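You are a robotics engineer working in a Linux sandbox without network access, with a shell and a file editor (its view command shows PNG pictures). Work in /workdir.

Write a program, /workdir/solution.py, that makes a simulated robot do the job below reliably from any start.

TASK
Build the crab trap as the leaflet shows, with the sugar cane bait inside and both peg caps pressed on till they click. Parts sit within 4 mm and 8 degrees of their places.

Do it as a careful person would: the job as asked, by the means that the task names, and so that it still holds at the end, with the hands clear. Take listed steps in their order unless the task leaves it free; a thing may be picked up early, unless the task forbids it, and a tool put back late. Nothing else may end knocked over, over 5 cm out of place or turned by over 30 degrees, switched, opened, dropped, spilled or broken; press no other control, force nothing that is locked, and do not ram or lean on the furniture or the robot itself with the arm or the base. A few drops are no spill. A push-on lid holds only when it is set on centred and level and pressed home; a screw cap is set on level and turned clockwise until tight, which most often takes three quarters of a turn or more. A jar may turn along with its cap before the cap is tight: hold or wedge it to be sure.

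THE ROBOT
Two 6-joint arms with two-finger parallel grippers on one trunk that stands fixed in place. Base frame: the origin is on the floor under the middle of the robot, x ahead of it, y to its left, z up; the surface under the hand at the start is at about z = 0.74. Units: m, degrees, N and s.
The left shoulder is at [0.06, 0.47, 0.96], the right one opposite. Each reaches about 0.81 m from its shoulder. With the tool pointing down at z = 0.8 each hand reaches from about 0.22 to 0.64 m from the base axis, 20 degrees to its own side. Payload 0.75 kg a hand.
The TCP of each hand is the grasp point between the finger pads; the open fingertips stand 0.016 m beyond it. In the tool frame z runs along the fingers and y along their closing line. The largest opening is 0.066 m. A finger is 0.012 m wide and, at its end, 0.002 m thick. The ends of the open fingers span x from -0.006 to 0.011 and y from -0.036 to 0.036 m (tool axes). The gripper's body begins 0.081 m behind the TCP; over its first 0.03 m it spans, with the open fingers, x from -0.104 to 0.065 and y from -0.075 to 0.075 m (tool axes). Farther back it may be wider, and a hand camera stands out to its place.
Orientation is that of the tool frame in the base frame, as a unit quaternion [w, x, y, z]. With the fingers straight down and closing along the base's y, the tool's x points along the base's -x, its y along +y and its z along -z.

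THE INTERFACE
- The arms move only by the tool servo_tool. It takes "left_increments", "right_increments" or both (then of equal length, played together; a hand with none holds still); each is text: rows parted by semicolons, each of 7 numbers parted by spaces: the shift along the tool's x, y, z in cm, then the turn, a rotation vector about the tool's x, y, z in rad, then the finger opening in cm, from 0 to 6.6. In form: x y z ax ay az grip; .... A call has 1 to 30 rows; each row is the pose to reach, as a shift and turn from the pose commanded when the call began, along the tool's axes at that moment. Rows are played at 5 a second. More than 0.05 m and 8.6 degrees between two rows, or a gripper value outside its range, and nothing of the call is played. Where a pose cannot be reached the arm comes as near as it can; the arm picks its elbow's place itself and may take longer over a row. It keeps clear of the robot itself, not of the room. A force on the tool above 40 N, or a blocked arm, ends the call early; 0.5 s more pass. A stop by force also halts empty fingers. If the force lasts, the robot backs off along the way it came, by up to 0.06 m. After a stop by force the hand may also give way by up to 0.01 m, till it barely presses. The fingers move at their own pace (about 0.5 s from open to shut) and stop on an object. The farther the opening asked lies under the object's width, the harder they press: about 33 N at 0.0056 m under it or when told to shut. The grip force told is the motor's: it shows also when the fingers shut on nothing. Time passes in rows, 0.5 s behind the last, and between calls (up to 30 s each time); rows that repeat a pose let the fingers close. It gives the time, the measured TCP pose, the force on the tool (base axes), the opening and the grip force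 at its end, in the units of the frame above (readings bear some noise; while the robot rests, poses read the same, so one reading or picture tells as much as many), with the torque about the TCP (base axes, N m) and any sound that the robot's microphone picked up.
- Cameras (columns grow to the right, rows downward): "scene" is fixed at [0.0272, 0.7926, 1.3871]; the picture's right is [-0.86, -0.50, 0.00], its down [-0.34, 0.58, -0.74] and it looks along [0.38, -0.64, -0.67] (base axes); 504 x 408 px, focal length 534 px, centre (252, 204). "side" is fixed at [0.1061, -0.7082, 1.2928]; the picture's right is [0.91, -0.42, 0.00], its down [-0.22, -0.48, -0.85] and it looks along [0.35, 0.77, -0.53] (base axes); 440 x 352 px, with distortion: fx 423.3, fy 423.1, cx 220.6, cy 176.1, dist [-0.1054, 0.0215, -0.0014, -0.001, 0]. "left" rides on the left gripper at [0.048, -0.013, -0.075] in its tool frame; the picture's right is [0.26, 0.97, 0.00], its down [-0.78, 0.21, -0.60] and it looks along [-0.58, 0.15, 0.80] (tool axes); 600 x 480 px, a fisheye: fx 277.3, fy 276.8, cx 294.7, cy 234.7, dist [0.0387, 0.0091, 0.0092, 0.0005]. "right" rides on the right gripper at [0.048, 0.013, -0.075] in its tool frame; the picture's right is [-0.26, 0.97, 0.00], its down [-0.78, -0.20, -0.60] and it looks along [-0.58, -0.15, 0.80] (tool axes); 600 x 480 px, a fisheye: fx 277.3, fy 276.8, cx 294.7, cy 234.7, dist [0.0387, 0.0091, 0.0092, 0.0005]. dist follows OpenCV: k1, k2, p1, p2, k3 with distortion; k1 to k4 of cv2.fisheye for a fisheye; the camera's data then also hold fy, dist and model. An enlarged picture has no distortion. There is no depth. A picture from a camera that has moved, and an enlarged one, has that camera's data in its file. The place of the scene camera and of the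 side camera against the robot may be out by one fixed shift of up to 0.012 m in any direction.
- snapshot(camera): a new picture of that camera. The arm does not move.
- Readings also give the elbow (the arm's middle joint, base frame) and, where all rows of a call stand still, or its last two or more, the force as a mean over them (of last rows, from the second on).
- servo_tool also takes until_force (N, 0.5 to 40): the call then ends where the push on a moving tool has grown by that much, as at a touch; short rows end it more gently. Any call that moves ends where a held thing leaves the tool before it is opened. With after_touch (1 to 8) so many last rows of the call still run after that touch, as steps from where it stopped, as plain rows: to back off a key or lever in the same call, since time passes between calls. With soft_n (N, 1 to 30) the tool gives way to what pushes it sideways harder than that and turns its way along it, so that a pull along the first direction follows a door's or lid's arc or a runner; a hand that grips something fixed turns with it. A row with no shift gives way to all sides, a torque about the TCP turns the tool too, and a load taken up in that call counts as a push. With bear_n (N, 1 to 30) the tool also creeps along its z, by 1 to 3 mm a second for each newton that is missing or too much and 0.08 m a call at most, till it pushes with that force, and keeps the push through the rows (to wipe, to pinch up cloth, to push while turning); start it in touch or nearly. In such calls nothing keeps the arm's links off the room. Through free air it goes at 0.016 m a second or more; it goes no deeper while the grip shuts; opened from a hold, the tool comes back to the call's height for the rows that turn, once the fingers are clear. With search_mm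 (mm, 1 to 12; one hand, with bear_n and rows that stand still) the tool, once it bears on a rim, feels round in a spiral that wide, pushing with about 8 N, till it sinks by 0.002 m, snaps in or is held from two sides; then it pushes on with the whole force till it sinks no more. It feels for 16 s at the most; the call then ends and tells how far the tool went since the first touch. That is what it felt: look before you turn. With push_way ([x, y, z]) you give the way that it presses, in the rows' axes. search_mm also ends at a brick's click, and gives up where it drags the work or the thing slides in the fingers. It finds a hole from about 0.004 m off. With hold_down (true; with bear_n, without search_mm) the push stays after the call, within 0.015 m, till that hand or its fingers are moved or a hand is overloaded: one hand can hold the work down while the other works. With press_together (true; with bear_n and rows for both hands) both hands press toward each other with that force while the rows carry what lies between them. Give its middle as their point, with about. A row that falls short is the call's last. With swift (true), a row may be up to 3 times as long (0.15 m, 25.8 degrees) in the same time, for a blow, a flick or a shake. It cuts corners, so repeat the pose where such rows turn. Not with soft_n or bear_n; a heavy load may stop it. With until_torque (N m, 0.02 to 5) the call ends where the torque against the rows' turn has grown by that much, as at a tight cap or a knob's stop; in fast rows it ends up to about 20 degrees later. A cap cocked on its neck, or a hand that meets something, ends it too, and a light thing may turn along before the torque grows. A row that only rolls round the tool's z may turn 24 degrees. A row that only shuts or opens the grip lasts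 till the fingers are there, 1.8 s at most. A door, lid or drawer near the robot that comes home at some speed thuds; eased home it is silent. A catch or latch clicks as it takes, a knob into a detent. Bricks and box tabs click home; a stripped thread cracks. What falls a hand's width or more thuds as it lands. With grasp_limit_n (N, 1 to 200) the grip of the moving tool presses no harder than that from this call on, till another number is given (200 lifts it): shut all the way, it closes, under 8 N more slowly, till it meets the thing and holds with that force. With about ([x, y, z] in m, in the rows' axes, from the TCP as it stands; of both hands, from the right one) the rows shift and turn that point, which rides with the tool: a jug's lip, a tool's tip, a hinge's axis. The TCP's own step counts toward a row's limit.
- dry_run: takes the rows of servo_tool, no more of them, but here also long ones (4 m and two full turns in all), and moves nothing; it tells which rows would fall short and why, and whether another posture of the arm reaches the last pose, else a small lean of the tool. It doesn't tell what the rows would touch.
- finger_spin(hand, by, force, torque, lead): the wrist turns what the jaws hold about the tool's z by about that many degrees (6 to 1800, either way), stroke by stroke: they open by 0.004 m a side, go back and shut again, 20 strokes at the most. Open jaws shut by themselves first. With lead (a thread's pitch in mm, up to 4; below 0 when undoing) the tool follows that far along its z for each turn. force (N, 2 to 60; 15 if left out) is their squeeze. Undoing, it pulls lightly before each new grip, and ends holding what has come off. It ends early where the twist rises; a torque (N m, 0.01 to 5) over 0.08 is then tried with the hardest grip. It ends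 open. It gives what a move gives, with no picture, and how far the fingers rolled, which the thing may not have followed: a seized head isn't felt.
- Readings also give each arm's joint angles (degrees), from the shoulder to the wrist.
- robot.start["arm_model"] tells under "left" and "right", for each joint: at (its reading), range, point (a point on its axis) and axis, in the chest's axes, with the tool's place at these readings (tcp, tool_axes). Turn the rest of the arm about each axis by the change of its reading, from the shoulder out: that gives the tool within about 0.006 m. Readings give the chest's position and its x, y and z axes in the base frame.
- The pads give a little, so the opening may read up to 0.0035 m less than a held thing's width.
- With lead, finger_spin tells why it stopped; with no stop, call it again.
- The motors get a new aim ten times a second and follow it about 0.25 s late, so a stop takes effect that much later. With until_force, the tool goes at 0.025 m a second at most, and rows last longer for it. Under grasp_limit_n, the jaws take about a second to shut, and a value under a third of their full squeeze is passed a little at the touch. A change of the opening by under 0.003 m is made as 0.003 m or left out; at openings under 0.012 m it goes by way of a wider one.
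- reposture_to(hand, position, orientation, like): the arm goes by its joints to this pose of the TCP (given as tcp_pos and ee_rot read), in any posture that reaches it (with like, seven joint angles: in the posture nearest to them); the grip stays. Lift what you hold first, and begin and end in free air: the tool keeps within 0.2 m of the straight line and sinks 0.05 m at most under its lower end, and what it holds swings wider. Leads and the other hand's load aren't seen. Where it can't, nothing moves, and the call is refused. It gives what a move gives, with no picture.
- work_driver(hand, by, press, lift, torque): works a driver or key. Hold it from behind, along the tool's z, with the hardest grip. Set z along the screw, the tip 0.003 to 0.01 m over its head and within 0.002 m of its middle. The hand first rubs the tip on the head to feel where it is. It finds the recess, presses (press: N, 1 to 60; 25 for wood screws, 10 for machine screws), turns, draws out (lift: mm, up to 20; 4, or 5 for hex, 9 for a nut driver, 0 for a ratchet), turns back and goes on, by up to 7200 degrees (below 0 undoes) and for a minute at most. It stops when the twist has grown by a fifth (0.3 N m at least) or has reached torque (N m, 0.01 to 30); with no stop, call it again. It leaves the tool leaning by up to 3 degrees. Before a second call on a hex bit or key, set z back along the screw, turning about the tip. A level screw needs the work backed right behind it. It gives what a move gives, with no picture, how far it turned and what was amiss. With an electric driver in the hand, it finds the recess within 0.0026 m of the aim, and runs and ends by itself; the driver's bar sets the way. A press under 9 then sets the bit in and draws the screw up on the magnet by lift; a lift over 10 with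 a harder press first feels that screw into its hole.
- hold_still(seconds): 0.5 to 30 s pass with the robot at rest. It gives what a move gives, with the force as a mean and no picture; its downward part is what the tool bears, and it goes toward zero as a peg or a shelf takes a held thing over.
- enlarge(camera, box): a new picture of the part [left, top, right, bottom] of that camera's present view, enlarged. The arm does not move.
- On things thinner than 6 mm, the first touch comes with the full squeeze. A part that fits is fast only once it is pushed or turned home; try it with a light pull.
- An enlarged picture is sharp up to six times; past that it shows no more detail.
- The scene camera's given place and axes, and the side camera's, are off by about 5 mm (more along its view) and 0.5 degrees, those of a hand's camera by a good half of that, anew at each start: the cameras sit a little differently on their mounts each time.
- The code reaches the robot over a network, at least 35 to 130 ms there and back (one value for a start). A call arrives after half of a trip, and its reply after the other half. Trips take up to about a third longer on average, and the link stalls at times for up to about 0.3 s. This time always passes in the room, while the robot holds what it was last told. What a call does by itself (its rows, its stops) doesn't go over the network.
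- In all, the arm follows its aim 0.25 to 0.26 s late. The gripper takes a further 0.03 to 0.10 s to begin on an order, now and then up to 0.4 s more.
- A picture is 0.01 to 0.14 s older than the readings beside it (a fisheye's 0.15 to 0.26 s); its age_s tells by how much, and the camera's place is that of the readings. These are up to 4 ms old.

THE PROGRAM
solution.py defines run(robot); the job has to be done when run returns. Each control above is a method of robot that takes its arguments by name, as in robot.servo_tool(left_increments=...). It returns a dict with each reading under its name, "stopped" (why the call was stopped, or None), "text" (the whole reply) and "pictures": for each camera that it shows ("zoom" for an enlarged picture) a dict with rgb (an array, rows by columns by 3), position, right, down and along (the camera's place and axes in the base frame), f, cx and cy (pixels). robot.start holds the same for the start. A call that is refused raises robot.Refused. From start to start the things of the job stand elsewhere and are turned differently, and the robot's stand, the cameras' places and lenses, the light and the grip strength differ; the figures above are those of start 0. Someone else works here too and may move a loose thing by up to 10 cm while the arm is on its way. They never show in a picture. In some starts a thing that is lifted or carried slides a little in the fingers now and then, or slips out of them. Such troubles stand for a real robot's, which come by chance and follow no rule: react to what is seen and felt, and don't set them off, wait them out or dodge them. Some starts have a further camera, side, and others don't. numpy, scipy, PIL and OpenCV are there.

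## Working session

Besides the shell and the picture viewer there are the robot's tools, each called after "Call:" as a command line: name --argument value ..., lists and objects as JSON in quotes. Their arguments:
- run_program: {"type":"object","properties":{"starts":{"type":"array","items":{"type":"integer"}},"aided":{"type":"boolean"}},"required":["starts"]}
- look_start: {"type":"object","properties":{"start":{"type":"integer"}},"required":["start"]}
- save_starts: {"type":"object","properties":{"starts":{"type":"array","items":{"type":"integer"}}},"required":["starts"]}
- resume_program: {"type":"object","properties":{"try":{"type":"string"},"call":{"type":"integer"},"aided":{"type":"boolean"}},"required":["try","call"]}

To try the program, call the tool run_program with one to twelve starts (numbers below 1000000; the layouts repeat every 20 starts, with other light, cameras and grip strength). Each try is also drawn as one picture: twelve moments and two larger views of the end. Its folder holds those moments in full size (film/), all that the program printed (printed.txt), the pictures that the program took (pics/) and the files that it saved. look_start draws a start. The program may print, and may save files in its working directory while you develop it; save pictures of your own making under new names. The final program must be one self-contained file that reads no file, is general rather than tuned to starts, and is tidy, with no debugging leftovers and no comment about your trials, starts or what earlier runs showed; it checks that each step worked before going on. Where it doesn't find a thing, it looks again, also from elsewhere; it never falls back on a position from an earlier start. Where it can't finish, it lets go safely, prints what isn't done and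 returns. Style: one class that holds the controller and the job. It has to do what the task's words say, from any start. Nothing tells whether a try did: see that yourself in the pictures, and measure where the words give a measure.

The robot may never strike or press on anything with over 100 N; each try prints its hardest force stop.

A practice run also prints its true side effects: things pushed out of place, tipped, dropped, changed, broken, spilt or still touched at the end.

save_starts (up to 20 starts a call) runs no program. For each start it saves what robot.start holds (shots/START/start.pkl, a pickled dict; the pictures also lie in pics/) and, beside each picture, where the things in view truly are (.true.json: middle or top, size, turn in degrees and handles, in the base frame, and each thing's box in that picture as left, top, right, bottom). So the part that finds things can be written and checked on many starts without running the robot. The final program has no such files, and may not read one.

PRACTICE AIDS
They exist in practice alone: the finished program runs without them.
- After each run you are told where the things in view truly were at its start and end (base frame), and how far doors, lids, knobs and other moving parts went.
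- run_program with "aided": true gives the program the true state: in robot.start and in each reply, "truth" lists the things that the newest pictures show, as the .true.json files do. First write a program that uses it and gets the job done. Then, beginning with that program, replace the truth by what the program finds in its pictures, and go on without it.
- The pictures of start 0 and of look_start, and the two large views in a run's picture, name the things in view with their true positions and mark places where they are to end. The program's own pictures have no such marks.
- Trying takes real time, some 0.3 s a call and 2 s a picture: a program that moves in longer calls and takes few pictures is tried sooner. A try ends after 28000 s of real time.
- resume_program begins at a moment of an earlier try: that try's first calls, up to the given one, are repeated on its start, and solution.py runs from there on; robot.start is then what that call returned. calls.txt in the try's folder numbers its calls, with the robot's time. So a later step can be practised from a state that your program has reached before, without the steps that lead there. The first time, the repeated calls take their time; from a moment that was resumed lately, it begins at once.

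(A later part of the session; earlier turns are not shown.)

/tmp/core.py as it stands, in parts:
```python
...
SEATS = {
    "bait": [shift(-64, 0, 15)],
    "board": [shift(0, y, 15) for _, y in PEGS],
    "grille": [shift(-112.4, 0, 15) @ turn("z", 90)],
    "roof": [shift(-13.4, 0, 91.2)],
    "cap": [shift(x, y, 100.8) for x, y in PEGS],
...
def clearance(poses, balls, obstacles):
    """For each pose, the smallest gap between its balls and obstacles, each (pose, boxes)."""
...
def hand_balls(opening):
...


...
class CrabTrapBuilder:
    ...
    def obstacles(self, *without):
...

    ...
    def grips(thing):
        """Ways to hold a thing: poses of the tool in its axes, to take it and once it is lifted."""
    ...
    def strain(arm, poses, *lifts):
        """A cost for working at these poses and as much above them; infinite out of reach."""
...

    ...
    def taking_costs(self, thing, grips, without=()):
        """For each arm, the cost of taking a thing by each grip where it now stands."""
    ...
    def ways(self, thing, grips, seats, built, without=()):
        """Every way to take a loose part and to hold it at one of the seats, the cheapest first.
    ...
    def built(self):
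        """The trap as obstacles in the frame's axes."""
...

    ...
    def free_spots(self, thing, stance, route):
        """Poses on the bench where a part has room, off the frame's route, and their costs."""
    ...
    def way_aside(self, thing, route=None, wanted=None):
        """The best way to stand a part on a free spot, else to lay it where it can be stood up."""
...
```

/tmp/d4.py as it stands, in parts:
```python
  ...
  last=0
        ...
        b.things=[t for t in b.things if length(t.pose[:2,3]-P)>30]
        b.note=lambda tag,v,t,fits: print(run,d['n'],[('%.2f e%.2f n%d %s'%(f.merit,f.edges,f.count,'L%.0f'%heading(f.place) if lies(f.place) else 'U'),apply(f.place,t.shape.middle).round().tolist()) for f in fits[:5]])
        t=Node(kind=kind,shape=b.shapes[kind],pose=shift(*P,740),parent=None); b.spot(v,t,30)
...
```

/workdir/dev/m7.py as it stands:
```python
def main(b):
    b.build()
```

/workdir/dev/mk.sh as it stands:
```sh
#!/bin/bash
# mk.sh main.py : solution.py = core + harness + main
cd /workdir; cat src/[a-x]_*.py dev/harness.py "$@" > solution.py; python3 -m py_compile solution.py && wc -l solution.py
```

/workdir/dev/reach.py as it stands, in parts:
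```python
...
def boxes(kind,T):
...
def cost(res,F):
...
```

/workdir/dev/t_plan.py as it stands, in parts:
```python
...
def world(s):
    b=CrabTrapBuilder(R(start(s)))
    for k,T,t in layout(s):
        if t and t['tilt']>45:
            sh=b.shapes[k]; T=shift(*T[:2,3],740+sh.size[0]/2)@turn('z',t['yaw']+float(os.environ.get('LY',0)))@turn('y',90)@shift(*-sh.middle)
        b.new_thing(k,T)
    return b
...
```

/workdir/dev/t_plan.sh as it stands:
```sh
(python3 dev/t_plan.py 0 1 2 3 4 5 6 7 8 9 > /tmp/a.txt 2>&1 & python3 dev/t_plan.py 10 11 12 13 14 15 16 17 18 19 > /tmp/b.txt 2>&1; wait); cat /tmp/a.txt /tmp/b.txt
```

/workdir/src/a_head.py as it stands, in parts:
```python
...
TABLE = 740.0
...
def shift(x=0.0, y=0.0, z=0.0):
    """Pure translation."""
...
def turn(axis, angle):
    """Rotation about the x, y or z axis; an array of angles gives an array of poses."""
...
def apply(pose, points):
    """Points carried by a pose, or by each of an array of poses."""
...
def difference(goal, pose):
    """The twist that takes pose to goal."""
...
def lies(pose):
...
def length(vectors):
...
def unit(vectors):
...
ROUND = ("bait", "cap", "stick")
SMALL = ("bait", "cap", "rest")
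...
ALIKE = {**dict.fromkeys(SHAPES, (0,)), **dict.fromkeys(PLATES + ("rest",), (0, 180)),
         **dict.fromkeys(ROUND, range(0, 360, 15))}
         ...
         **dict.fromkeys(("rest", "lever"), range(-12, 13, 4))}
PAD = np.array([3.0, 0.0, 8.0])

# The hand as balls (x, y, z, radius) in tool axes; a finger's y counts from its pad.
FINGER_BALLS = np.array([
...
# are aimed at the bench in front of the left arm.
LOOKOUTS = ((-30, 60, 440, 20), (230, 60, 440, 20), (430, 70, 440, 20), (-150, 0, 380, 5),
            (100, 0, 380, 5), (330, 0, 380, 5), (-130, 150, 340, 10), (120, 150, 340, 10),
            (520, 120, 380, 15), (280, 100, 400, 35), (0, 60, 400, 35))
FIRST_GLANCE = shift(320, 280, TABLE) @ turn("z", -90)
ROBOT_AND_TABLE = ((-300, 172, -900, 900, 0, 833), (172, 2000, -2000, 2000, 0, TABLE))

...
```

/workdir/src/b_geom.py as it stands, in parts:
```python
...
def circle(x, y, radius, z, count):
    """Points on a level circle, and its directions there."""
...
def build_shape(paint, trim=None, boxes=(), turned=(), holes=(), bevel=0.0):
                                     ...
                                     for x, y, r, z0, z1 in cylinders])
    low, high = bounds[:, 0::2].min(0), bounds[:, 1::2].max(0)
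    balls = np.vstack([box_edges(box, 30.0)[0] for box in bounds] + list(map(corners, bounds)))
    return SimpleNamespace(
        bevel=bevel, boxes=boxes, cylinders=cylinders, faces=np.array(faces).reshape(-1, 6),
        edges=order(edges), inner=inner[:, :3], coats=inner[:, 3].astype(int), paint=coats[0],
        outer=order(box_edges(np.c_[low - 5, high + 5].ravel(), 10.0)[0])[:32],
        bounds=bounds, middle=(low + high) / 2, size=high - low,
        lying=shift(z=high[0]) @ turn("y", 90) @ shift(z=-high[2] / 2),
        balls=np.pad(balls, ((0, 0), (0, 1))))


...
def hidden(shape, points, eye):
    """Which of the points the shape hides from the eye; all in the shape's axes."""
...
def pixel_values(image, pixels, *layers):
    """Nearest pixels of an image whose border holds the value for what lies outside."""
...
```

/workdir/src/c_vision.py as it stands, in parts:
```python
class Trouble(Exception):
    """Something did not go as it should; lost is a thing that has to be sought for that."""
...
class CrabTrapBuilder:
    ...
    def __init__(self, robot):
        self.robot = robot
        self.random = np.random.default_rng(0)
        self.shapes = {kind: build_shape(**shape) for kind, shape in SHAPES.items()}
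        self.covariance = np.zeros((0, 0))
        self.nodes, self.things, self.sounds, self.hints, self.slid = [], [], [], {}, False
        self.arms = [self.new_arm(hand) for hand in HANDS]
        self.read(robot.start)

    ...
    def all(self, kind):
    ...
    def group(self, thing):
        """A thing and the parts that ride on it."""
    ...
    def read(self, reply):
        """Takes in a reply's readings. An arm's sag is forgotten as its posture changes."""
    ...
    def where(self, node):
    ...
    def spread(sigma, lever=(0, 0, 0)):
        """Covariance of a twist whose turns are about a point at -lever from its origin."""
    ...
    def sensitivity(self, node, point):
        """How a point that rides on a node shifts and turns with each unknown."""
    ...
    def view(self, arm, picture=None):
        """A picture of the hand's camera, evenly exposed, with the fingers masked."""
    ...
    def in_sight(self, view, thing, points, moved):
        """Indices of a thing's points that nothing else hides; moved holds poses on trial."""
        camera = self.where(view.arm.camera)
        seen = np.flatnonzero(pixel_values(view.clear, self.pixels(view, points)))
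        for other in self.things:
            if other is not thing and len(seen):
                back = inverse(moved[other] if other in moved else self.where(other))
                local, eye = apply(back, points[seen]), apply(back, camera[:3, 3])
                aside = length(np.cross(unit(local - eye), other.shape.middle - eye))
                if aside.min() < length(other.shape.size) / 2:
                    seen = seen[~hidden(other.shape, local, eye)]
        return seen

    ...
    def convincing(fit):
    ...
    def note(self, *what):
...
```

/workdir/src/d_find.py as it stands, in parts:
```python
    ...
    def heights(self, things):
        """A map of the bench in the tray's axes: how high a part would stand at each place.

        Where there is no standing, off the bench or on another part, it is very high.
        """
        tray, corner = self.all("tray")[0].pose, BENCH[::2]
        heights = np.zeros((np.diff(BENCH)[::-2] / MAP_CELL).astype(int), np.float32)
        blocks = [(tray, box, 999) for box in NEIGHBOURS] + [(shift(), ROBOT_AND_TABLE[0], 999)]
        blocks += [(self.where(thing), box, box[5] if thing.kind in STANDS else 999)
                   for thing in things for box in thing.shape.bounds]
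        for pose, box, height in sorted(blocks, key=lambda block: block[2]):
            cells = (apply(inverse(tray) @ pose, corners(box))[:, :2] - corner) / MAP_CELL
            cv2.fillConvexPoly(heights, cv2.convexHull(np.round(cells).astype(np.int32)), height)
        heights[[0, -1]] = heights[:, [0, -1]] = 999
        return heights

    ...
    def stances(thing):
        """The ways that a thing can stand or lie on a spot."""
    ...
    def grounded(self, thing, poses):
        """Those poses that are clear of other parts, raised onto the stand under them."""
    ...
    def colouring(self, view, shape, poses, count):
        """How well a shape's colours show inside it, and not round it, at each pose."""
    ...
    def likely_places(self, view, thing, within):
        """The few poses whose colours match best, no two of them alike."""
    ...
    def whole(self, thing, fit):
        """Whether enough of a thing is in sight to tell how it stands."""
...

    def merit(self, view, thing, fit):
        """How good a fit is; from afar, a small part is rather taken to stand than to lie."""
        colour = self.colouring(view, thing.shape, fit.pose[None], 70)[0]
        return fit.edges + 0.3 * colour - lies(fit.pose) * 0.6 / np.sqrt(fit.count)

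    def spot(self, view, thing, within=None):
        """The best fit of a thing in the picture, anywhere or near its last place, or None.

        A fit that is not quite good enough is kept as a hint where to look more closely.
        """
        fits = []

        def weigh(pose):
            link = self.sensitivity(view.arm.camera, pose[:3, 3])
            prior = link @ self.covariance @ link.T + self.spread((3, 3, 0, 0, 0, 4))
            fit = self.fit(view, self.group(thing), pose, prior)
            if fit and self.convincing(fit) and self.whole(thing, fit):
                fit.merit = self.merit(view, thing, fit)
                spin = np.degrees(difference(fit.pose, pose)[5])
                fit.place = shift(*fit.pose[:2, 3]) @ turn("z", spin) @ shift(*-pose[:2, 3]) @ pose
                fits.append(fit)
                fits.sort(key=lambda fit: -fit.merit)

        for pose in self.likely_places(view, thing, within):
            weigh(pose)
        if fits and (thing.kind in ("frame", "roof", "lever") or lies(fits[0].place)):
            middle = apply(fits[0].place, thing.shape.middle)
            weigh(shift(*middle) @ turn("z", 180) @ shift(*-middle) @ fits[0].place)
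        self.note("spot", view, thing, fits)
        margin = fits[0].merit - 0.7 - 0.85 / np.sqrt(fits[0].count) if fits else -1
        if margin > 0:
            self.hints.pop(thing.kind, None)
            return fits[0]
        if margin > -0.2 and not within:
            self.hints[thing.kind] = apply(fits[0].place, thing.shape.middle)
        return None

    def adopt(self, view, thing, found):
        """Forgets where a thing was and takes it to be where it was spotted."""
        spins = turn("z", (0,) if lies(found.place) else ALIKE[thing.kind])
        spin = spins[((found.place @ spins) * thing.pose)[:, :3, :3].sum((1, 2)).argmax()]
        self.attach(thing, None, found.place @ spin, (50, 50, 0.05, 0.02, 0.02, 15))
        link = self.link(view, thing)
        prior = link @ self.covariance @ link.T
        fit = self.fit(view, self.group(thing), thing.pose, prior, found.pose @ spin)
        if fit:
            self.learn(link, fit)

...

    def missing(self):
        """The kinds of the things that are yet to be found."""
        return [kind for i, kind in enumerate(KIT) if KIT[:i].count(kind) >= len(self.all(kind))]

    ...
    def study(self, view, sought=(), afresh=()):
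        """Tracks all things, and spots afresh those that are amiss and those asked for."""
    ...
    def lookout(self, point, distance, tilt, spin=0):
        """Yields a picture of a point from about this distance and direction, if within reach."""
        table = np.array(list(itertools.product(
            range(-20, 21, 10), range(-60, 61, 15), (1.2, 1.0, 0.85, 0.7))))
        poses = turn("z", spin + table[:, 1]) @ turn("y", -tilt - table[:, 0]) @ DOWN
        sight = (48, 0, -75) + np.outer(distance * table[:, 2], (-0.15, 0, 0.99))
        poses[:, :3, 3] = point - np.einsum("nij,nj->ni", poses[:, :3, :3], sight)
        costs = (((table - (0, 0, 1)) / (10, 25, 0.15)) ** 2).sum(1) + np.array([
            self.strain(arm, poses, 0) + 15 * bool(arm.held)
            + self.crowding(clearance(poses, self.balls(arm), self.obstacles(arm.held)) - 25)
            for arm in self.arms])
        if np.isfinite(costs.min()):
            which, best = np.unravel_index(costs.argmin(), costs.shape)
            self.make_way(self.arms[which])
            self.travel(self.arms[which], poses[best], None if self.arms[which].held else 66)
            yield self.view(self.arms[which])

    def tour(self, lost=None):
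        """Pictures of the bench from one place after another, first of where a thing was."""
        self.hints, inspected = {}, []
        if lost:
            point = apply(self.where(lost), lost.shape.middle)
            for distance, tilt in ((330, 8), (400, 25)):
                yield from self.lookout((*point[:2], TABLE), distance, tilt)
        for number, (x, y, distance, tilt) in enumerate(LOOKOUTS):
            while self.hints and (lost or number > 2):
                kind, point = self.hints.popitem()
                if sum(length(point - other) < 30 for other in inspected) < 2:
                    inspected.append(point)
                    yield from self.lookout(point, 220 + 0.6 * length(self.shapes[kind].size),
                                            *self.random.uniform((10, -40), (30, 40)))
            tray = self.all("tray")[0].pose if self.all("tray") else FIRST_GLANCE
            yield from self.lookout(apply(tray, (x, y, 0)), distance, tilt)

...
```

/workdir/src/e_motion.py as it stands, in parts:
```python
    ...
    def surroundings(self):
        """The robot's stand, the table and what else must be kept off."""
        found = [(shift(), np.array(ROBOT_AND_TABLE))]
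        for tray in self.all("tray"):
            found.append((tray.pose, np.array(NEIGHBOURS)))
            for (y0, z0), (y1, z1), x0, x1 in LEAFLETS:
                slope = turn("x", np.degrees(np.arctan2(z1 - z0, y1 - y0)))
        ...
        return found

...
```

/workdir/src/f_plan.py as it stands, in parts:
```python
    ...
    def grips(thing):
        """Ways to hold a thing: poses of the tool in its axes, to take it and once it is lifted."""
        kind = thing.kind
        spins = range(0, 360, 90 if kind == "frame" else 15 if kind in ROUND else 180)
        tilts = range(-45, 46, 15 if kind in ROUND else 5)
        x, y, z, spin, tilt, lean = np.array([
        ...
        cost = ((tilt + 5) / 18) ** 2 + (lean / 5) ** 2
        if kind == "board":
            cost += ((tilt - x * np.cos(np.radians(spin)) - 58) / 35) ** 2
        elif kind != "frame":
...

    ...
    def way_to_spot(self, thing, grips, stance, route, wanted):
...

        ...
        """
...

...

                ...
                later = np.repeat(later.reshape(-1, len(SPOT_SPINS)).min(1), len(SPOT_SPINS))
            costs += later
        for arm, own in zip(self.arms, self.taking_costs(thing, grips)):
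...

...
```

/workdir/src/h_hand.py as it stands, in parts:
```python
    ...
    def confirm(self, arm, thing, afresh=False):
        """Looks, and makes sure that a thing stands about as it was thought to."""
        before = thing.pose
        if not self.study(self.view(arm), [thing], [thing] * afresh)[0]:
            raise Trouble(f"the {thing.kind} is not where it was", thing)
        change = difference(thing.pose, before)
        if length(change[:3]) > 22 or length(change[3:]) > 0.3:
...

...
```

View /tmp/m.png

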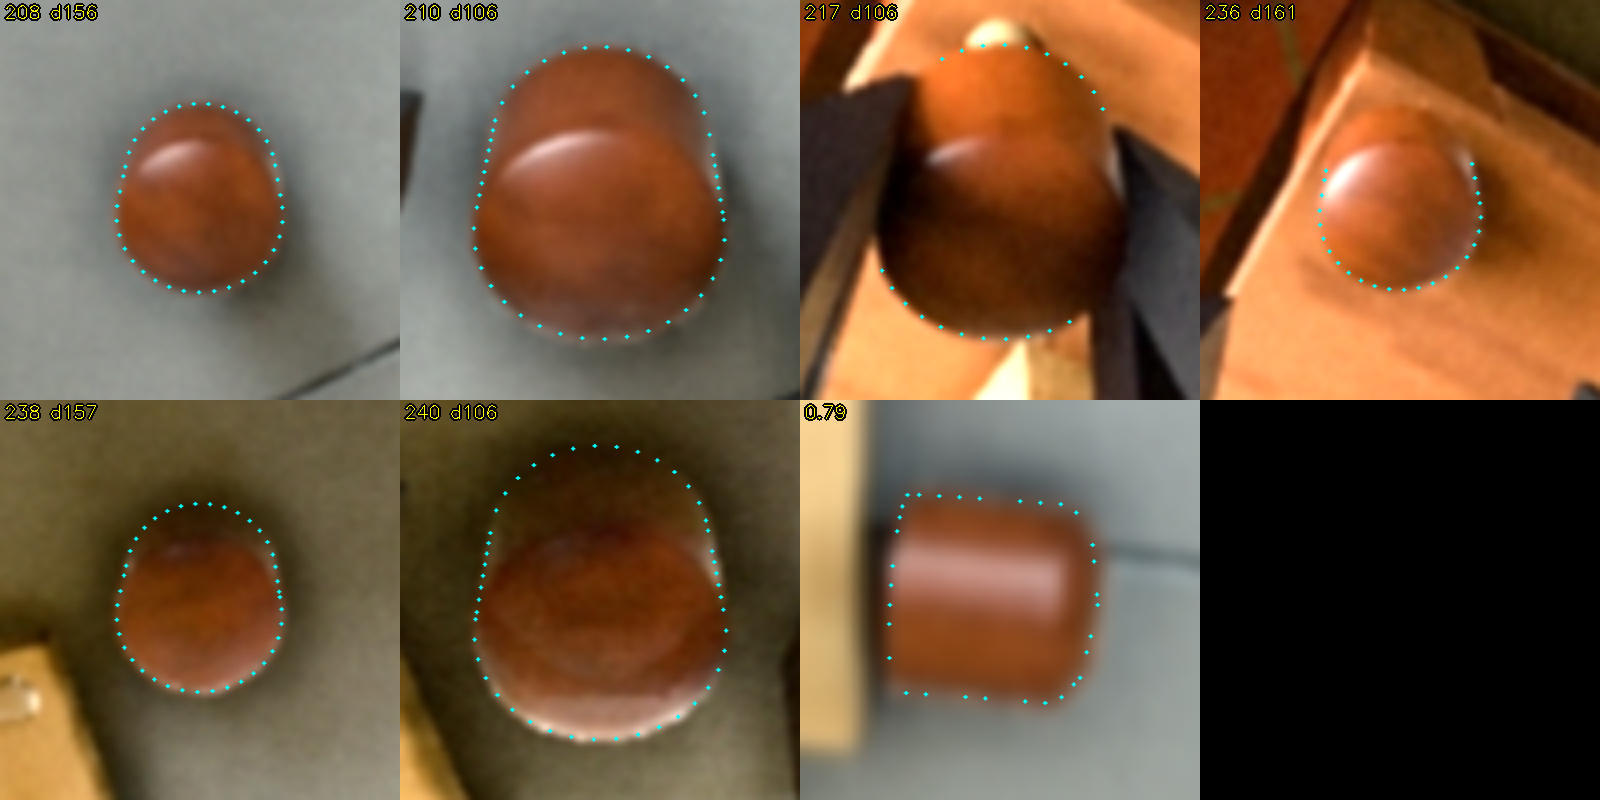

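```bash
cd /workdir; python3 - <<'E'
p='src/a_head.py'; s=open(p).read()
a=s.index("LOOKOUTS = "); b=s.index("FIRST_GLANCE")
s=s[:a]+'''LOOKOUTS = ((-30, 60, 440, 15), (230, 60, 440, 15), (490, 130, 400, 15), (-150, 0, 380, 0),
            (100, 0, 380, 0), (350, 0, 380, 0), (-130, 150, 340, 10), (120, 150, 340, 10),
            (350, 150, 340, 10), (560, 60, 360, 10), (280, 100, 400, 35), (0, 60, 400, 35))
'''+s[b:]
s=s.replace("ROBOT_AND_TABLE = ((-300, 172, -900, 900, 0, 833), (172, 2000, -2000, 2000, 0, TABLE))",
 "PLATFORM = SimpleNamespace(boxes=np.array([(-300, 172, -900, 900, 0, 833)]), cylinders=())\nTABLE_BOX = (172, 2000, -2000, 2000, 0, TABLE)")
open(p,'w').write(s)
p='src/e_motion.py'; s=open(p).read()
s=s.replace("np.array(ROBOT_AND_TABLE)","np.vstack([PLATFORM.boxes, TABLE_BOX])")
open(p,'w').write(s)
p='src/b_geom.py'; s=open(p).read()
s=s.replace('''        lying=shift(z=high[0]) @ turn("y", 90) @ shift(z=-high[2] / 2),
''','''        lying=shift(z=high[0]) @ turn("y", 90) @ shift(z=-high[2] / 2),
        reversed=shift(z=high[2]) @ turn("x", 180),
''')
open(p,'w').write(s)
p='src/c_vision.py'; s=open(p).read()
s=s.replace('''        seen = np.flatnonzero(pixel_values(view.clear, self.pixels(view, points)))
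''','''        seen = np.flatnonzero(pixel_values(view.clear, self.pixels(view, points))
                              & ~hidden(PLATFORM, points, camera[:3, 3]))
''')
s=s.replace('''        self.nodes, self.things, self.sounds, self.hints, self.slid = [], [], [], {}, False
''','''        self.nodes, self.things, self.sounds, self.slid = [], [], [], False
        self.hints, self.inspected = {}, []
''')
open(p,'w').write(s)
p='src/d_find.py'; s=open(p).read()
s=s.replace("[(shift(), ROBOT_AND_TABLE[0], 999)]","[(shift(), PLATFORM.boxes[0], 999)]")
a=s.index("    def merit("); b=s.index("    def adopt(")
s=s[:a]+'''    def merit(self, view, thing, fit):
        return fit.edges + 0.3 * self.colouring(view, thing.shape, fit.pose[None], 70)[0]

    def other_stances(self, view, thing, place):
        """Poses that could be mistaken for this one."""
        middle = apply(place, thing.shape.middle)
        if thing.kind in ("frame", "roof", "lever"):
            return [shift(*middle) @ turn("z", 180) @ shift(*-middle) @ place]
        sight = middle - self.where(view.arm.camera)[:3, 3]
        if thing.kind not in SMALL or length(sight) > 330:
            return []
        poses = self.stances(thing)[::2]
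        rise = TABLE + apply(poses, thing.shape.middle)[:, 2] - middle[2]
        poses[:, :3, 3] += (middle + np.outer(rise, sight / sight[2])) * (1, 1, 0) + (0, 0, TABLE)
        return self.grounded(thing, poses)

    def spot(self, view, thing, within=None):
        """The best fit of a thing in the picture, anywhere or near its last place, or None.

        From afar a small part is rather taken to stand than to lie. A fit that is not quite
        good enough is a hint where to look more closely, and counts for more when seen again.
        """
        fits = []

        def weigh(poses, spin_doubt):
            for pose in poses:
                link = self.sensitivity(view.arm.camera, pose[:3, 3])
                prior = link @ self.covariance @ link.T + self.spread((3, 3, 0, 0, 0, spin_doubt))
                fit = self.fit(view, self.group(thing), pose, prior)
                if fit and self.convincing(fit) and self.whole(thing, fit):
                    fit.merit = self.merit(view, thing, fit) - lies(pose) * 2 / fit.count
                    spin = turn("z", np.degrees(difference(fit.pose, pose)[5]))
                    fit.place = shift(*fit.pose[:2, 3]) @ spin @ shift(*-pose[:2, 3]) @ pose
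                    fits.append(fit)
            fits.sort(key=lambda fit: -fit.merit)

        weigh(self.likely_places(view, thing, within), 4)
        if not fits:
            return None
        weigh(self.other_stances(view, thing, fits[0].place), 8)
        self.note("spot", view, thing, fits)
        middle = apply(fits[0].place, thing.shape.middle)
        again = any(length(middle - point) < 15 for point in self.inspected)
        margin = fits[0].merit + 0.07 * again - 0.7 - 0.85 / np.sqrt(fits[0].count)
        if margin > 0:
            self.hints.pop(thing.kind, None)
            return fits[0]
        if margin > -0.18 and not within:
            self.hints[thing.kind] = middle
        return None

'''+s[b:]
s=s.replace('''        spins = turn("z", (0,) if lies(found.place) else ALIKE[thing.kind])
''','''        spins = turn("z", ALIKE[thing.kind])
        if lies(found.place):
            spins = np.array([shift(), thing.shape.reversed if thing.kind == "bait" else shift()])
''')
s=s.replace("range(-20, 21, 10), range(-60, 61, 15)","range(-30, 21, 10), range(-60, 61, 15)")
s=s.replace('''        costs = (((table - (0, 0, 1)) / (10, 25, 0.15)) ** 2).sum(1) + np.array([
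''','''        blind = hidden(PLATFORM, apply(poses, CAMERA), np.array([point[0] - 18, point[1], TABLE]))
        costs = (((table - (0, 0, 1)) / (10, 25, 0.15)) ** 2).sum(1) + 50 * blind + np.array([
''').replace("sight = (48, 0, -75) + np.outer","sight = CAMERA + np.outer")
s=s.replace("self.hints, inspected = {}, []","self.hints, self.inspected = {}, []").replace("for other in inspected) < 2:\n                    inspected.append(point)","for other in self.inspected) < 2:\n                    self.inspected.append(point)")
s=s.replace("*self.random.uniform((10, -40), (30, 40)))","*self.random.uniform((0, -40), (20, 40)))")
s=s.replace('''    def missing(self):''','''    def shows_hole(self, view, thing):
        """Whether the picture shows a hole in what is taken to be a round part's top."""
        pose, top = self.where(thing), thing.shape.size[2]
        sight = unit(self.where(view.arm.camera)[:3, 3] - apply(pose, (0, 0, top)))
        points = np.vstack([circle(0, 0, radius, top, 12)[0] for radius in (1.2, 7.5)])
        pixels = self.pixels(view, apply(pose, points))
        if sight @ pose[:3, 2] < 0.5 or not pixel_values(view.clear, pixels).all():
            return False
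        middle, ring = np.median(pixel_values(view.image, pixels).sum(1).reshape(2, -1), axis=1)
        self.note("hole", middle, ring)
        return middle < 0.65 * ring

    def missing(self):''')
open(p,'w').write(s)
p='src/a_head.py'; s=open(p).read()
s=s.replace("PAD = np.array([3.0, 0.0, 8.0])\n","PAD = np.array([3.0, 0.0, 8.0])\nCAMERA = np.array([48.0, 0.0, -75.0])\n")
open(p,'w').write(s)
p='src/f_plan.py'; s=open(p).read()
s=s.replace('''        if kind == "board":
            cost += ((tilt - x''','''        if lies(thing.pose):
            cost[tilt > 0] = np.inf
        elif kind == "board":
            cost += ((tilt - x''')
s=s.replace('''        """Ways to hold a thing: poses of the tool in its axes, to take it and once it is lifted."""''','''        """Ways to hold a thing: poses of the tool in its axes, to take it and once it is lifted.

        A lying part is taken with the camera facing its top.
        """''')
open(p,'w').write(s)
p='src/h_hand.py'; s=open(p).read()
s=s.replace('''        before = thing.pose
        if not self.study(self.view(arm), [thing], [thing] * afresh)[0]:
            raise Trouble(f"the {thing.kind} is not where it was", thing)
''','''        before, view = thing.pose, self.view(arm)
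        if not self.study(view, [thing], [thing] * afresh)[0]:
            raise Trouble(f"the {thing.kind} is not where it was", thing)
        if lies(thing.pose) and thing.kind in ROUND and self.shows_hole(view, thing):
            thing.pose = thing.pose @ thing.shape.reversed
''')
open(p,'w').write(s)
p='dev/t_plan.py'; s=open(p).read()
s=s.replace("os.environ.get('LY',0)","os.environ.get('LY',90)")
open(p,'w').write(s)
E
sed -i 's/b.note=lambda tag,v,t,fits/b.note=lambda tag,v,t,fits/' /tmp/d4.py; python3 /tmp/d4.py | grep -v '^   ' | cut -c1-230; (LY=270 python3 dev/t_plan.py 1 8 > /tmp/b.txt 2>&1 &) ; python3 dev/t_plan.py 1 8 9; cat /tmp/b.txt
```

```text
021_start13 17 [('0.80 e0.76 n22 U', [213.0, 408.0, 760.0]), ('0.80 e0.76 n22 U', [213.0, 408.0, 760.0]), ('0.80 e0.76 n22 U', [213.0, 408.0, 760.0])]
021_start13 19 [('0.83 e0.68 n23 U', [212.0, 406.0, 760.0]), ('0.83 e0.68 n23 U', [212.0, 406.0, 760.0]), ('0.83 e0.68 n23 U', [213.0, 407.0, 760.0]), ('0.74 e0.68 n24 L-103', [213.0, 412.0, 752.0]), ('0.66 e0.60 n23 L77', [212.0,
021_start13 39 [('0.68 e0.59 n23 U', [213.0, 408.0, 760.0]), ('0.67 e0.58 n23 U', [213.0, 408.0, 760.0]), ('0.67 e0.58 n23 U', [213.0, 408.0, 760.0]), ('0.58 e0.56 n27 L-120', [213.0, 408.0, 752.0])]
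021_start8 19 [('0.90 e0.69 n21 U', [442.0, 562.0, 750.0]), ('0.87 e0.66 n21 U', [442.0, 562.0, 750.0]), ('0.85 e0.64 n21 U', [442.0, 560.0, 750.0]), ('0.85 e0.64 n21 U', [442.0, 560.0, 750.0]), ('0.83 e0.72 n23 L80', [443.0, 563.
021_start8 47 [('0.81 e0.62 n21 U', [443.0, 558.0, 750.0]), ('0.81 e0.61 n21 U', [443.0, 558.0, 750.0]), ('0.80 e0.61 n21 U', [443.0, 558.0, 750.0]), ('0.80 e0.60 n21 U', [443.0, 558.0, 750.0]), ('0.79 e0.67 n24 L96', [442.0, 561.
021_start8 49 [('0.91 e0.75 n28 L-84', [442.0, 559.0, 750.0]), ('0.91 e0.68 n30 U', [443.0, 560.0, 750.0]), ('0.91 e0.68 n30 U', [443.0, 560.0, 750.0]), ('0.90 e0.74 n33 L-87', [441.0, 559.0, 750.0]), ('0.90 e0.67 n31 U', [443.0, 
021_start1 36 [('0.95 e0.75 n69 L3', [287.0, 326.0, 752.0]), ('0.95 e0.75 n68 L3', [287.0, 326.0, 752.0]), ('0.95 e0.75 n69 L3', [287.0, 326.0, 752.0]), ('0.95 e0.74 n66 L-177', [287.0, 326.0, 752.0]), ('0.95 e0.74 n66 L-177', [28
021_start1 40 [('0.90 e0.71 n45 U', [282.0, 325.0, 760.0]), ('0.90 e0.71 n45 U', [282.0, 325.0, 760.0]), ('0.90 e0.74 n49 L-178', [289.0, 325.0, 752.0]), ('0.90 e0.71 n45 U', [282.0, 325.0, 760.0]), ('0.90 e0.74 n49 L-179', [288.0
1 8s LAY(bait l 303,325>260,322 w24 c7) ASIDE(bait l 260,322>275,-93 w24 c10) baR1 DRAG(l19 362,44,122>290,-64,-94 L0.6) boR1A boR2A grR2 roL2 caL3 caL3 doR4 reL1 leL2 stL3
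8 16s baL1 DRAG(l26 510,146,-84>330,-10,92 L0.5) DRAG(r4 330,-10,92>330,-46,92 L0.4) boR1B boR2B grR6 roL2 caL6 LAY(cap l 435,550>515,555 w20 c7) LAY(cap l 515,555>515,555 w20 c7) LAY(cap l 515,555>515,555 w20 c7) LAY(cap l 515,555>515,555 w20 c7) LAY(cap l 515,555>515,555 w20 c7) LAY(cap l 515,555>515,555 w20 c7) caL9 doR6 reL1 leL2 stL5
9 8s baL2 ASIDE(cap r 266,-2>260,-108 w21 c4) DRAG(l11 430,98,177>334,26,121 L0.4) boR2A boR3B grR1 roL2 caR3 caL5 doR6 reL2 leL2 stL3
1 8s LAY(bait l 264,320>260,322 w24 c6) ASIDE(bait l 260,322>275,-93 w24 c10) baR1 DRAG(l19 362,44,122>290,-64,-94 L0.6) boR1A boR2A grR2 roL2 caL3 caL3 doR4 reL1 leL2 stL3
8 15s baL1 DRAG(l26 510,146,-84>330,-10,92 L0.5) DRAG(r4 330,-10,92>330,-46,92 L0.4) boR1B boR2B grR6 roL2 caL6 LAY(cap l 432,569>535,542 w20 c7) LAY(cap l 535,542>535,542 w20 c7) LAY(cap l 535,542>535,542 w20 c7) LAY(cap l 535,542>535,542 w20 c7) LAY(cap l 535,542>535,542 w20 c7) LAY(cap l 535,542>535,542 w20 c7) caL9 doR6 reL1 leL2 stL5
```

```bash
cd /workdir; cat > /tmp/d3.py <<'E'
import sys; sys.path.insert(0,'/workdir/dev')
from t_plan import *
b=world(8); t=[c for c in b.all('cap') if lies(c.pose)][0]
b.all('frame')[0].pose=shift(330,-46,740)@turn('z',92)
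way=[w for w in b.ways(t,b.grips(t),SEATS['cap'],b.built())][0]; print(way.grip,way.arm.hand)
w=b.way_aside(t,wanted=([b.arms[0]],way.grip)); t.pose=w.seat; print(t.pose)
g=b.grips(t); own=b.taking_costs(t,g); i=own[0].argmin(); print(own.min(1),g.tilt[i])
spots,costs=b.free_spots(t,shift(),None)
for grip,o in ((g.holding[i],37),(way.grip,50)):
    tools=spots@grip; st=b.strain(b.arms[0],tools,0,45); ok=np.isfinite(st); print(len(spots),ok.sum())
    c=clearance(tools[ok],hand_balls(o),b.obstacles(t)); print(np.percentile(c,[10,50,90,100]))
w=b.way_aside(t,wanted=([b.arms[0]],way.grip)); print(w.seat)
E
python3 /tmp/d3.py
```

```text
[[-1.   0.   0.   3. ]
 [ 0.   1.   0.   0. ]
 [ 0.   0.  -1.  20.5]
 [ 0.   0.   0.   1. ]] left
[[  0.   -1.    0.  310. ]
 [  0.    0.    1.  567. ]
 [ -1.    0.    0.  750.4]
 [  0.    0.    0.    1. ]]
[7.07  inf] -45.0
5256 1606
[-16.8    1.78   3.84   3.84]
5256 3256
[-11.5   4.5   4.5   4.5]
[[ -0.5   -0.87   0.   310.  ]
 [  0.87  -0.5    0.   577.  ]
 [  0.     0.     1.   740.  ]
 [  0.     0.     0.     1.  ]]
```

```bash
cd /workdir; sed -i 's/            costs += later$/            costs += np.minimum(later, 25)/' src/f_plan.py; (LY=270 python3 dev/t_plan.py 1 8 > /tmp/b.txt 2>&1 &) ; python3 dev/t_plan.py 1 8 9; cat /tmp/b.txt; dev/mk.sh dev/m7.py;  python3 dev/smoke.py 19 2>&1 | grep -v '^$' | tail -3
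```

```text
1 9s LAY(bait l 303,325>260,322 w24 c7) ASIDE(bait l 260,322>275,-93 w24 c10) baR1 DRAG(l19 362,44,122>290,-64,-94 L0.6) boR1A boR2A grR2 roL2 caL3 caL3 doR4 reL1 leL2 stL3
8 10s baL1 DRAG(l26 510,146,-84>330,-10,92 L0.5) DRAG(r4 330,-10,92>330,-46,92 L0.4) boR1B boR2B grR6 roL2 caL6 LAY(cap l 435,550>515,555 w20 c7) ASIDE(cap l 515,555>535,532 w21 c35) caL9 doR6 reL1 leL2 stL5
9 8s baL2 ASIDE(cap r 266,-2>260,-108 w21 c4) DRAG(l11 430,98,177>334,26,121 L0.4) boR2A boR3B grR1 roL2 caR3 caL5 doR6 reL2 leL2 stL3
1 9s LAY(bait l 264,320>260,322 w24 c6) ASIDE(bait l 260,322>275,-93 w24 c10) baR1 DRAG(l19 362,44,122>290,-64,-94 L0.6) boR1A boR2A grR2 roL2 caL3 caL3 doR4 reL1 leL2 stL3
8 10s baL1 DRAG(l26 510,146,-84>330,-10,92 L0.5) DRAG(r4 330,-10,92>330,-46,92 L0.4) boR1B boR2B grR6 roL2 caL6 LAY(cap l 432,569>535,542 w20 c7) ASIDE(cap l 535,542>535,532 w21 c35) caL9 doR6 reL1 leL2 stL5
2202 solution.py
[423] PLACED stick [True, True] [0 0 0 0 0 0] err [-76.1 220.8 -47.5] 0s
The crab trap is built.
CPU 40
```

Call:
run_program --starts '[1,8,3,13]' --aided true

```text
start 1: the program ran to its end; ended at 738 s after 491 calls; force stops 0; side effects: none; picture: runs/022_start1/film.png
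truly, at the start (base frame, m): trap frame middle [0.362, 0.044, 0.806], turned 122.0 degrees; sugar cane bait middle [0.284, 0.323, 0.752], turned 96.0 degrees; side board middle [0.388, -0.235, 0.785], turned -90.0 degrees; side board middle [0.45, -0.235, 0.785], turned -90.0 degrees; wire grille middle [0.512, -0.177, 0.785], turned 0.0 degrees; trap roof middle [0.49, 0.323, 0.753], turned -90.0 degrees; drop door middle [0.512, -0.293, 0.818], turned 0.0 degrees; lever rest middle [0.353, 0.368, 0.779], turned -178.0 degrees; trap lever middle [0.393, 0.318, 0.764], turned -92.0 degrees; trigger stick middle [0.33, 0.277, 0.807], turned -90.0 degrees; peg cap middle [0.39, 0.483, 0.75], turned 46.0 degrees; peg cap middle [0.271, 0.211, 0.75], turned 172.0 degrees; crab trap leaflet middle [0.669, 0.257, 0.873], turned -90.0 degrees
truly, at the end (base frame, m): trap frame middle [0.286, -0.066, 0.806], turned -91.0 degrees; sugar cane bait middle [0.288, -0.003, 0.776], turned 13.0 degrees; side board middle [0.239, -0.065, 0.793], turned -91.0 degrees; side board middle [0.334, -0.067, 0.793], turned 89.0 degrees; wire grille middle [0.288, 0.046, 0.793], turned -91.0 degrees; trap roof middle [0.286, -0.053, 0.844], turned -91.0 degrees; drop door middle [0.284, -0.178, 0.826], turned -91.0 degrees; lever rest middle [0.286, -0.067, 0.868], turned 89.0 degrees; trap lever middle [0.286, -0.097, 0.888], turned -91.0 degrees; trigger stick middle [0.287, -0.004, 0.855], turned 172.0 degrees; peg cap middle [0.242, 0.047, 0.851], turned -99.0 degrees; peg cap middle [0.336, 0.045, 0.851], turned -175.0 degrees; brass thumb nut middle [0.347, 0.55, 0.757], turned -90.0 degrees; brass thumb nut middle [0.4, 0.55, 0.757], turned -90.0 degrees; mainsail middle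 [0.566, -0.627, 0.851], turned 90.0 degrees; brass thumb nut middle [0.453, 0.55, 0.757], turned -90.0 degrees

start 8: the program ran to its end; ended at 751 s after 501 calls; force stops 0; side effects: none; picture: runs/022_start8/film.png
truly, at the start (base frame, m): trap frame middle [0.51, 0.146, 0.806], turned -84.0 degrees; sugar cane bait middle [0.377, 0.147, 0.76], turned -23.0 degrees; side board middle [0.438, -0.135, 0.785], turned -90.0 degrees; side board middle [0.5, -0.135, 0.785], turned -90.0 degrees; wire grille middle [0.562, -0.077, 0.785], turned 0.0 degrees; trap roof middle [0.54, 0.423, 0.753], turned -90.0 degrees; drop door middle [0.562, -0.193, 0.818], turned 0.0 degrees; lever rest middle [0.317, 0.285, 0.771], turned -149.0 degrees; trap lever middle [0.436, 0.419, 0.764], turned -90.0 degrees; trigger stick middle [0.38, 0.377, 0.807], turned -90.0 degrees; peg cap middle [0.328, 0.392, 0.75], turned -52.0 degrees; peg cap middle [0.434, 0.56, 0.75], turned 8.0 degrees; crab trap leaflet middle [0.719, 0.357, 0.873], turned -90.0 degrees
truly, at the end (base frame, m): trap frame middle [0.34, -0.08, 0.806], turned -86.0 degrees; sugar cane bait middle [0.337, -0.018, 0.776], turned 22.0 degrees; side board middle [0.293, -0.082, 0.793], turned -86.0 degrees; side board middle [0.387, -0.076, 0.793], turned 94.0 degrees; wire grille middle [0.333, 0.032, 0.793], turned -86.0 degrees; trap roof middle [0.34, -0.066, 0.844], turned -86.0 degrees; drop door middle [0.348, -0.191, 0.826], turned -86.0 degrees; lever rest middle [0.34, -0.079, 0.868], turned 94.0 degrees; trap lever middle [0.343, -0.109, 0.888], turned -86.0 degrees; trigger stick middle [0.338, -0.018, 0.855], turned 170.0 degrees; peg cap middle [0.38, 0.035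, 0.851], turned -44.0 degrees; peg cap middle [0.286, 0.029, 0.851], turned -4.0 degrees; brass thumb nut middle [0.397, 0.65, 0.757], turned -90.0 degrees; mainsail middle [0.617, -0.527, 0.851], turned 90.0 degrees; brass thumb nut middle [0.45, 0.65, 0.757], turned -90.0 degrees; brass thumb nut middle [0.503, 0.65, 0.757], turned -90.0 degrees

start 3: the program ran to its end; ended at 3467 s after 3686 calls; force stops 0; side effects: none; picture: runs/022_start3/film.png
truly, at the start (base frame, m): trap frame middle [0.377, 0.099, 0.806], turned -81.0 degrees; sugar cane bait middle [0.275, 0.531, 0.76], turned 87.0 degrees; side board middle [0.338, -0.185, 0.785], turned -90.0 degrees; side board middle [0.4, -0.185, 0.785], turned -90.0 degrees; wire grille middle [0.462, -0.127, 0.785], turned 0.0 degrees; trap roof middle [0.44, 0.373, 0.753], turned -90.0 degrees; drop door middle [0.462, -0.243, 0.818], turned 0.0 degrees; lever rest middle [0.309, 0.278, 0.779], turned 69.0 degrees; trap lever middle [0.22, 0.514, 0.746], turned 86.0 degrees; trigger stick middle [0.28, 0.327, 0.807], turned -90.0 degrees; peg cap middle [0.422, 0.54, 0.75], turned -176.0 degrees; peg cap middle [0.233, 0.173, 0.75], turned 64.0 degrees; hummingbird feeder leaflet middle [0.621, -0.117, 0.873], turned 90.0 degrees; mainsail middle [0.516, -0.577, 0.851], turned 90.0 degrees
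truly, at the end (base frame, m): trap frame middle [0.337, 0.022, 0.806], turned 1.0 degrees; sugar cane bait middle [0.274, 0.021, 0.776], turned -6.0 degrees; side board middle [0.337, -0.024, 0.793], turned -179.0 degrees; side board middle [0.336, 0.069, 0.793], turned 1.0 degrees; wire grille middle [0.225, 0.02, 0.793], turned 1.0 degrees; trap roof middle [0.324, 0.022, 0.844], turned 1.0 degrees; drop door middle [0.462, -0.243, 0.818], turned 0.0 degrees; lever rest middle [0.309, 0.278, 0.779], turned 69.0 degrees; trap lever middle [0.22, 0.514, 0.746], turned 86.0 degrees; trigger stick middle [0.28, 0.327, 0.807], turned -90.0 degrees; peg cap middle [0.414, 0.54, 0.75], turned -171.0 degrees; peg cap middle [0.23, 0.182, 0.75], turned 67.0 degrees; mainsail middle [0.516, -0.577, 0.851], turned 90.0 degrees; brass thumb nut middle [0.297, 0.6, 0.757], turned -90.0 degrees; brass thumb nut middle [0.35, 0.6, 0.757], turned -90.0 degrees; brass thumb nut middle [0.403, 0.6, 0.757], turned -90.0 degrees

start 13: the program ran to its end; ended at 192 s after 72 calls; force stops 0; side effects: none; picture: runs/022_start13/film.png
truly, at the start (base frame, m): trap frame middle [0.382, 0.04, 0.806], turned 58.0 degrees; sugar cane bait middle [0.214, 0.408, 0.76], turned 57.0 degrees; side board middle [0.338, -0.235, 0.785], turned -90.0 degrees; side board middle [0.4, -0.235, 0.785], turned -90.0 degrees; wire grille middle [0.462, -0.177, 0.785], turned 0.0 degrees; trap roof middle [0.44, 0.323, 0.753], turned -90.0 degrees; drop door middle [0.462, -0.293, 0.818], turned 0.0 degrees; lever rest middle [0.207, 0.24, 0.771], turned 146.0 degrees; trap lever middle [0.336, 0.319, 0.764], turned -90.0 degrees; trigger stick middle [0.28, 0.277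, 0.807], turned -90.0 degrees; peg cap middle [0.229, 0.126, 0.75], turned 161.0 degrees; peg cap middle [0.224, 0.172, 0.75], turned 98.0 degrees; hummingbird feeder leaflet middle [0.621, -0.167, 0.873], turned 90.0 degrees; crab trap leaflet middle [0.619, 0.257, 0.873], turned -90.0 degrees
truly, at the end (base frame, m): trap frame middle [0.382, 0.04, 0.806], turned 58.0 degrees; sugar cane bait middle [0.214, 0.408, 0.76], turned 57.0 degrees; side board middle [0.338, -0.235, 0.785], turned -90.0 degrees; side board middle [0.4, -0.235, 0.785], turned -90.0 degrees; wire grille middle [0.462, -0.177, 0.785], turned 0.0 degrees; trap roof middle [0.44, 0.323, 0.753], turned -90.0 degrees; drop door middle [0.462, -0.293, 0.818], turned 0.0 degrees; lever rest middle [0.207, 0.24, 0.771], turned 146.0 degrees; trap lever middle [0.336, 0.319, 0.764], turned -90.0 degrees; trigger stick middle [0.28, 0.277, 0.807], turned -90.0 degrees; peg cap middle [0.229, 0.126, 0.75], turned 161.0 degrees; peg cap middle [0.224, 0.172, 0.75], turned 98.0 degrees; brass thumb nut middle [0.297, 0.55, 0.757], turned -90.0 degrees; brass thumb nut middle [0.35, 0.55, 0.757], turned -90.0 degrees; mainsail middle [0.517, -0.627, 0.851], turned 90.0 degrees; brass thumb nut middle [0.403, 0.55, 0.757], turned -90.0 degrees
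```

```bash
cd /workdir; ls; ls src dev; wc -l src/*; ls runs 2>/dev/null | tail
```

```text
__pycache__
dev
pics
runs
shots
solution.py
src
start0
dev:
basic.py
basic2.py
c0.py
cad.py
data6.py
finger.pkl
finger0.py
finger1.py
fit6.pkl
fit6.py
fr2.py
fric.py
geo.py
harness.py
jl.py
kin.py
kp.py
load.py
m1.py
m2.py
m3.py
m4.py
m5.py
m6.py
m7.py
m8.py
mk.sh
mont.py
p.sh
parts.py
reach.py
replay.py
showlog.py
smoke.py
sum.py
survey.py
t_bevel.py
t_crop.py
t_find.py
t_find.sh
t_hit.py
t_near.py
t_paint.py
t_plan.py
t_plan.sh
t_stiff.py
t_track.py
t_wb.py
tmp.pkl
truth.py
world.py

src:
a_head.py
b_geom.py
c_vision.py
d_find.py
e_motion.py
f_plan.py
g_frame.py
h_hand.py
y_run.py
   326 src/a_head.py
   240 src/b_geom.py
   355 src/c_vision.py
   281 src/d_find.py
   178 src/e_motion.py
   189 src/f_plan.py
   188 src/g_frame.py
   334 src/h_hand.py
     3 src/y_run.py
  2094 total
020_start2
020_start3
021_start1
021_start13
021_start3
021_start8
022_start1
022_start13
022_start3
022_start8
```

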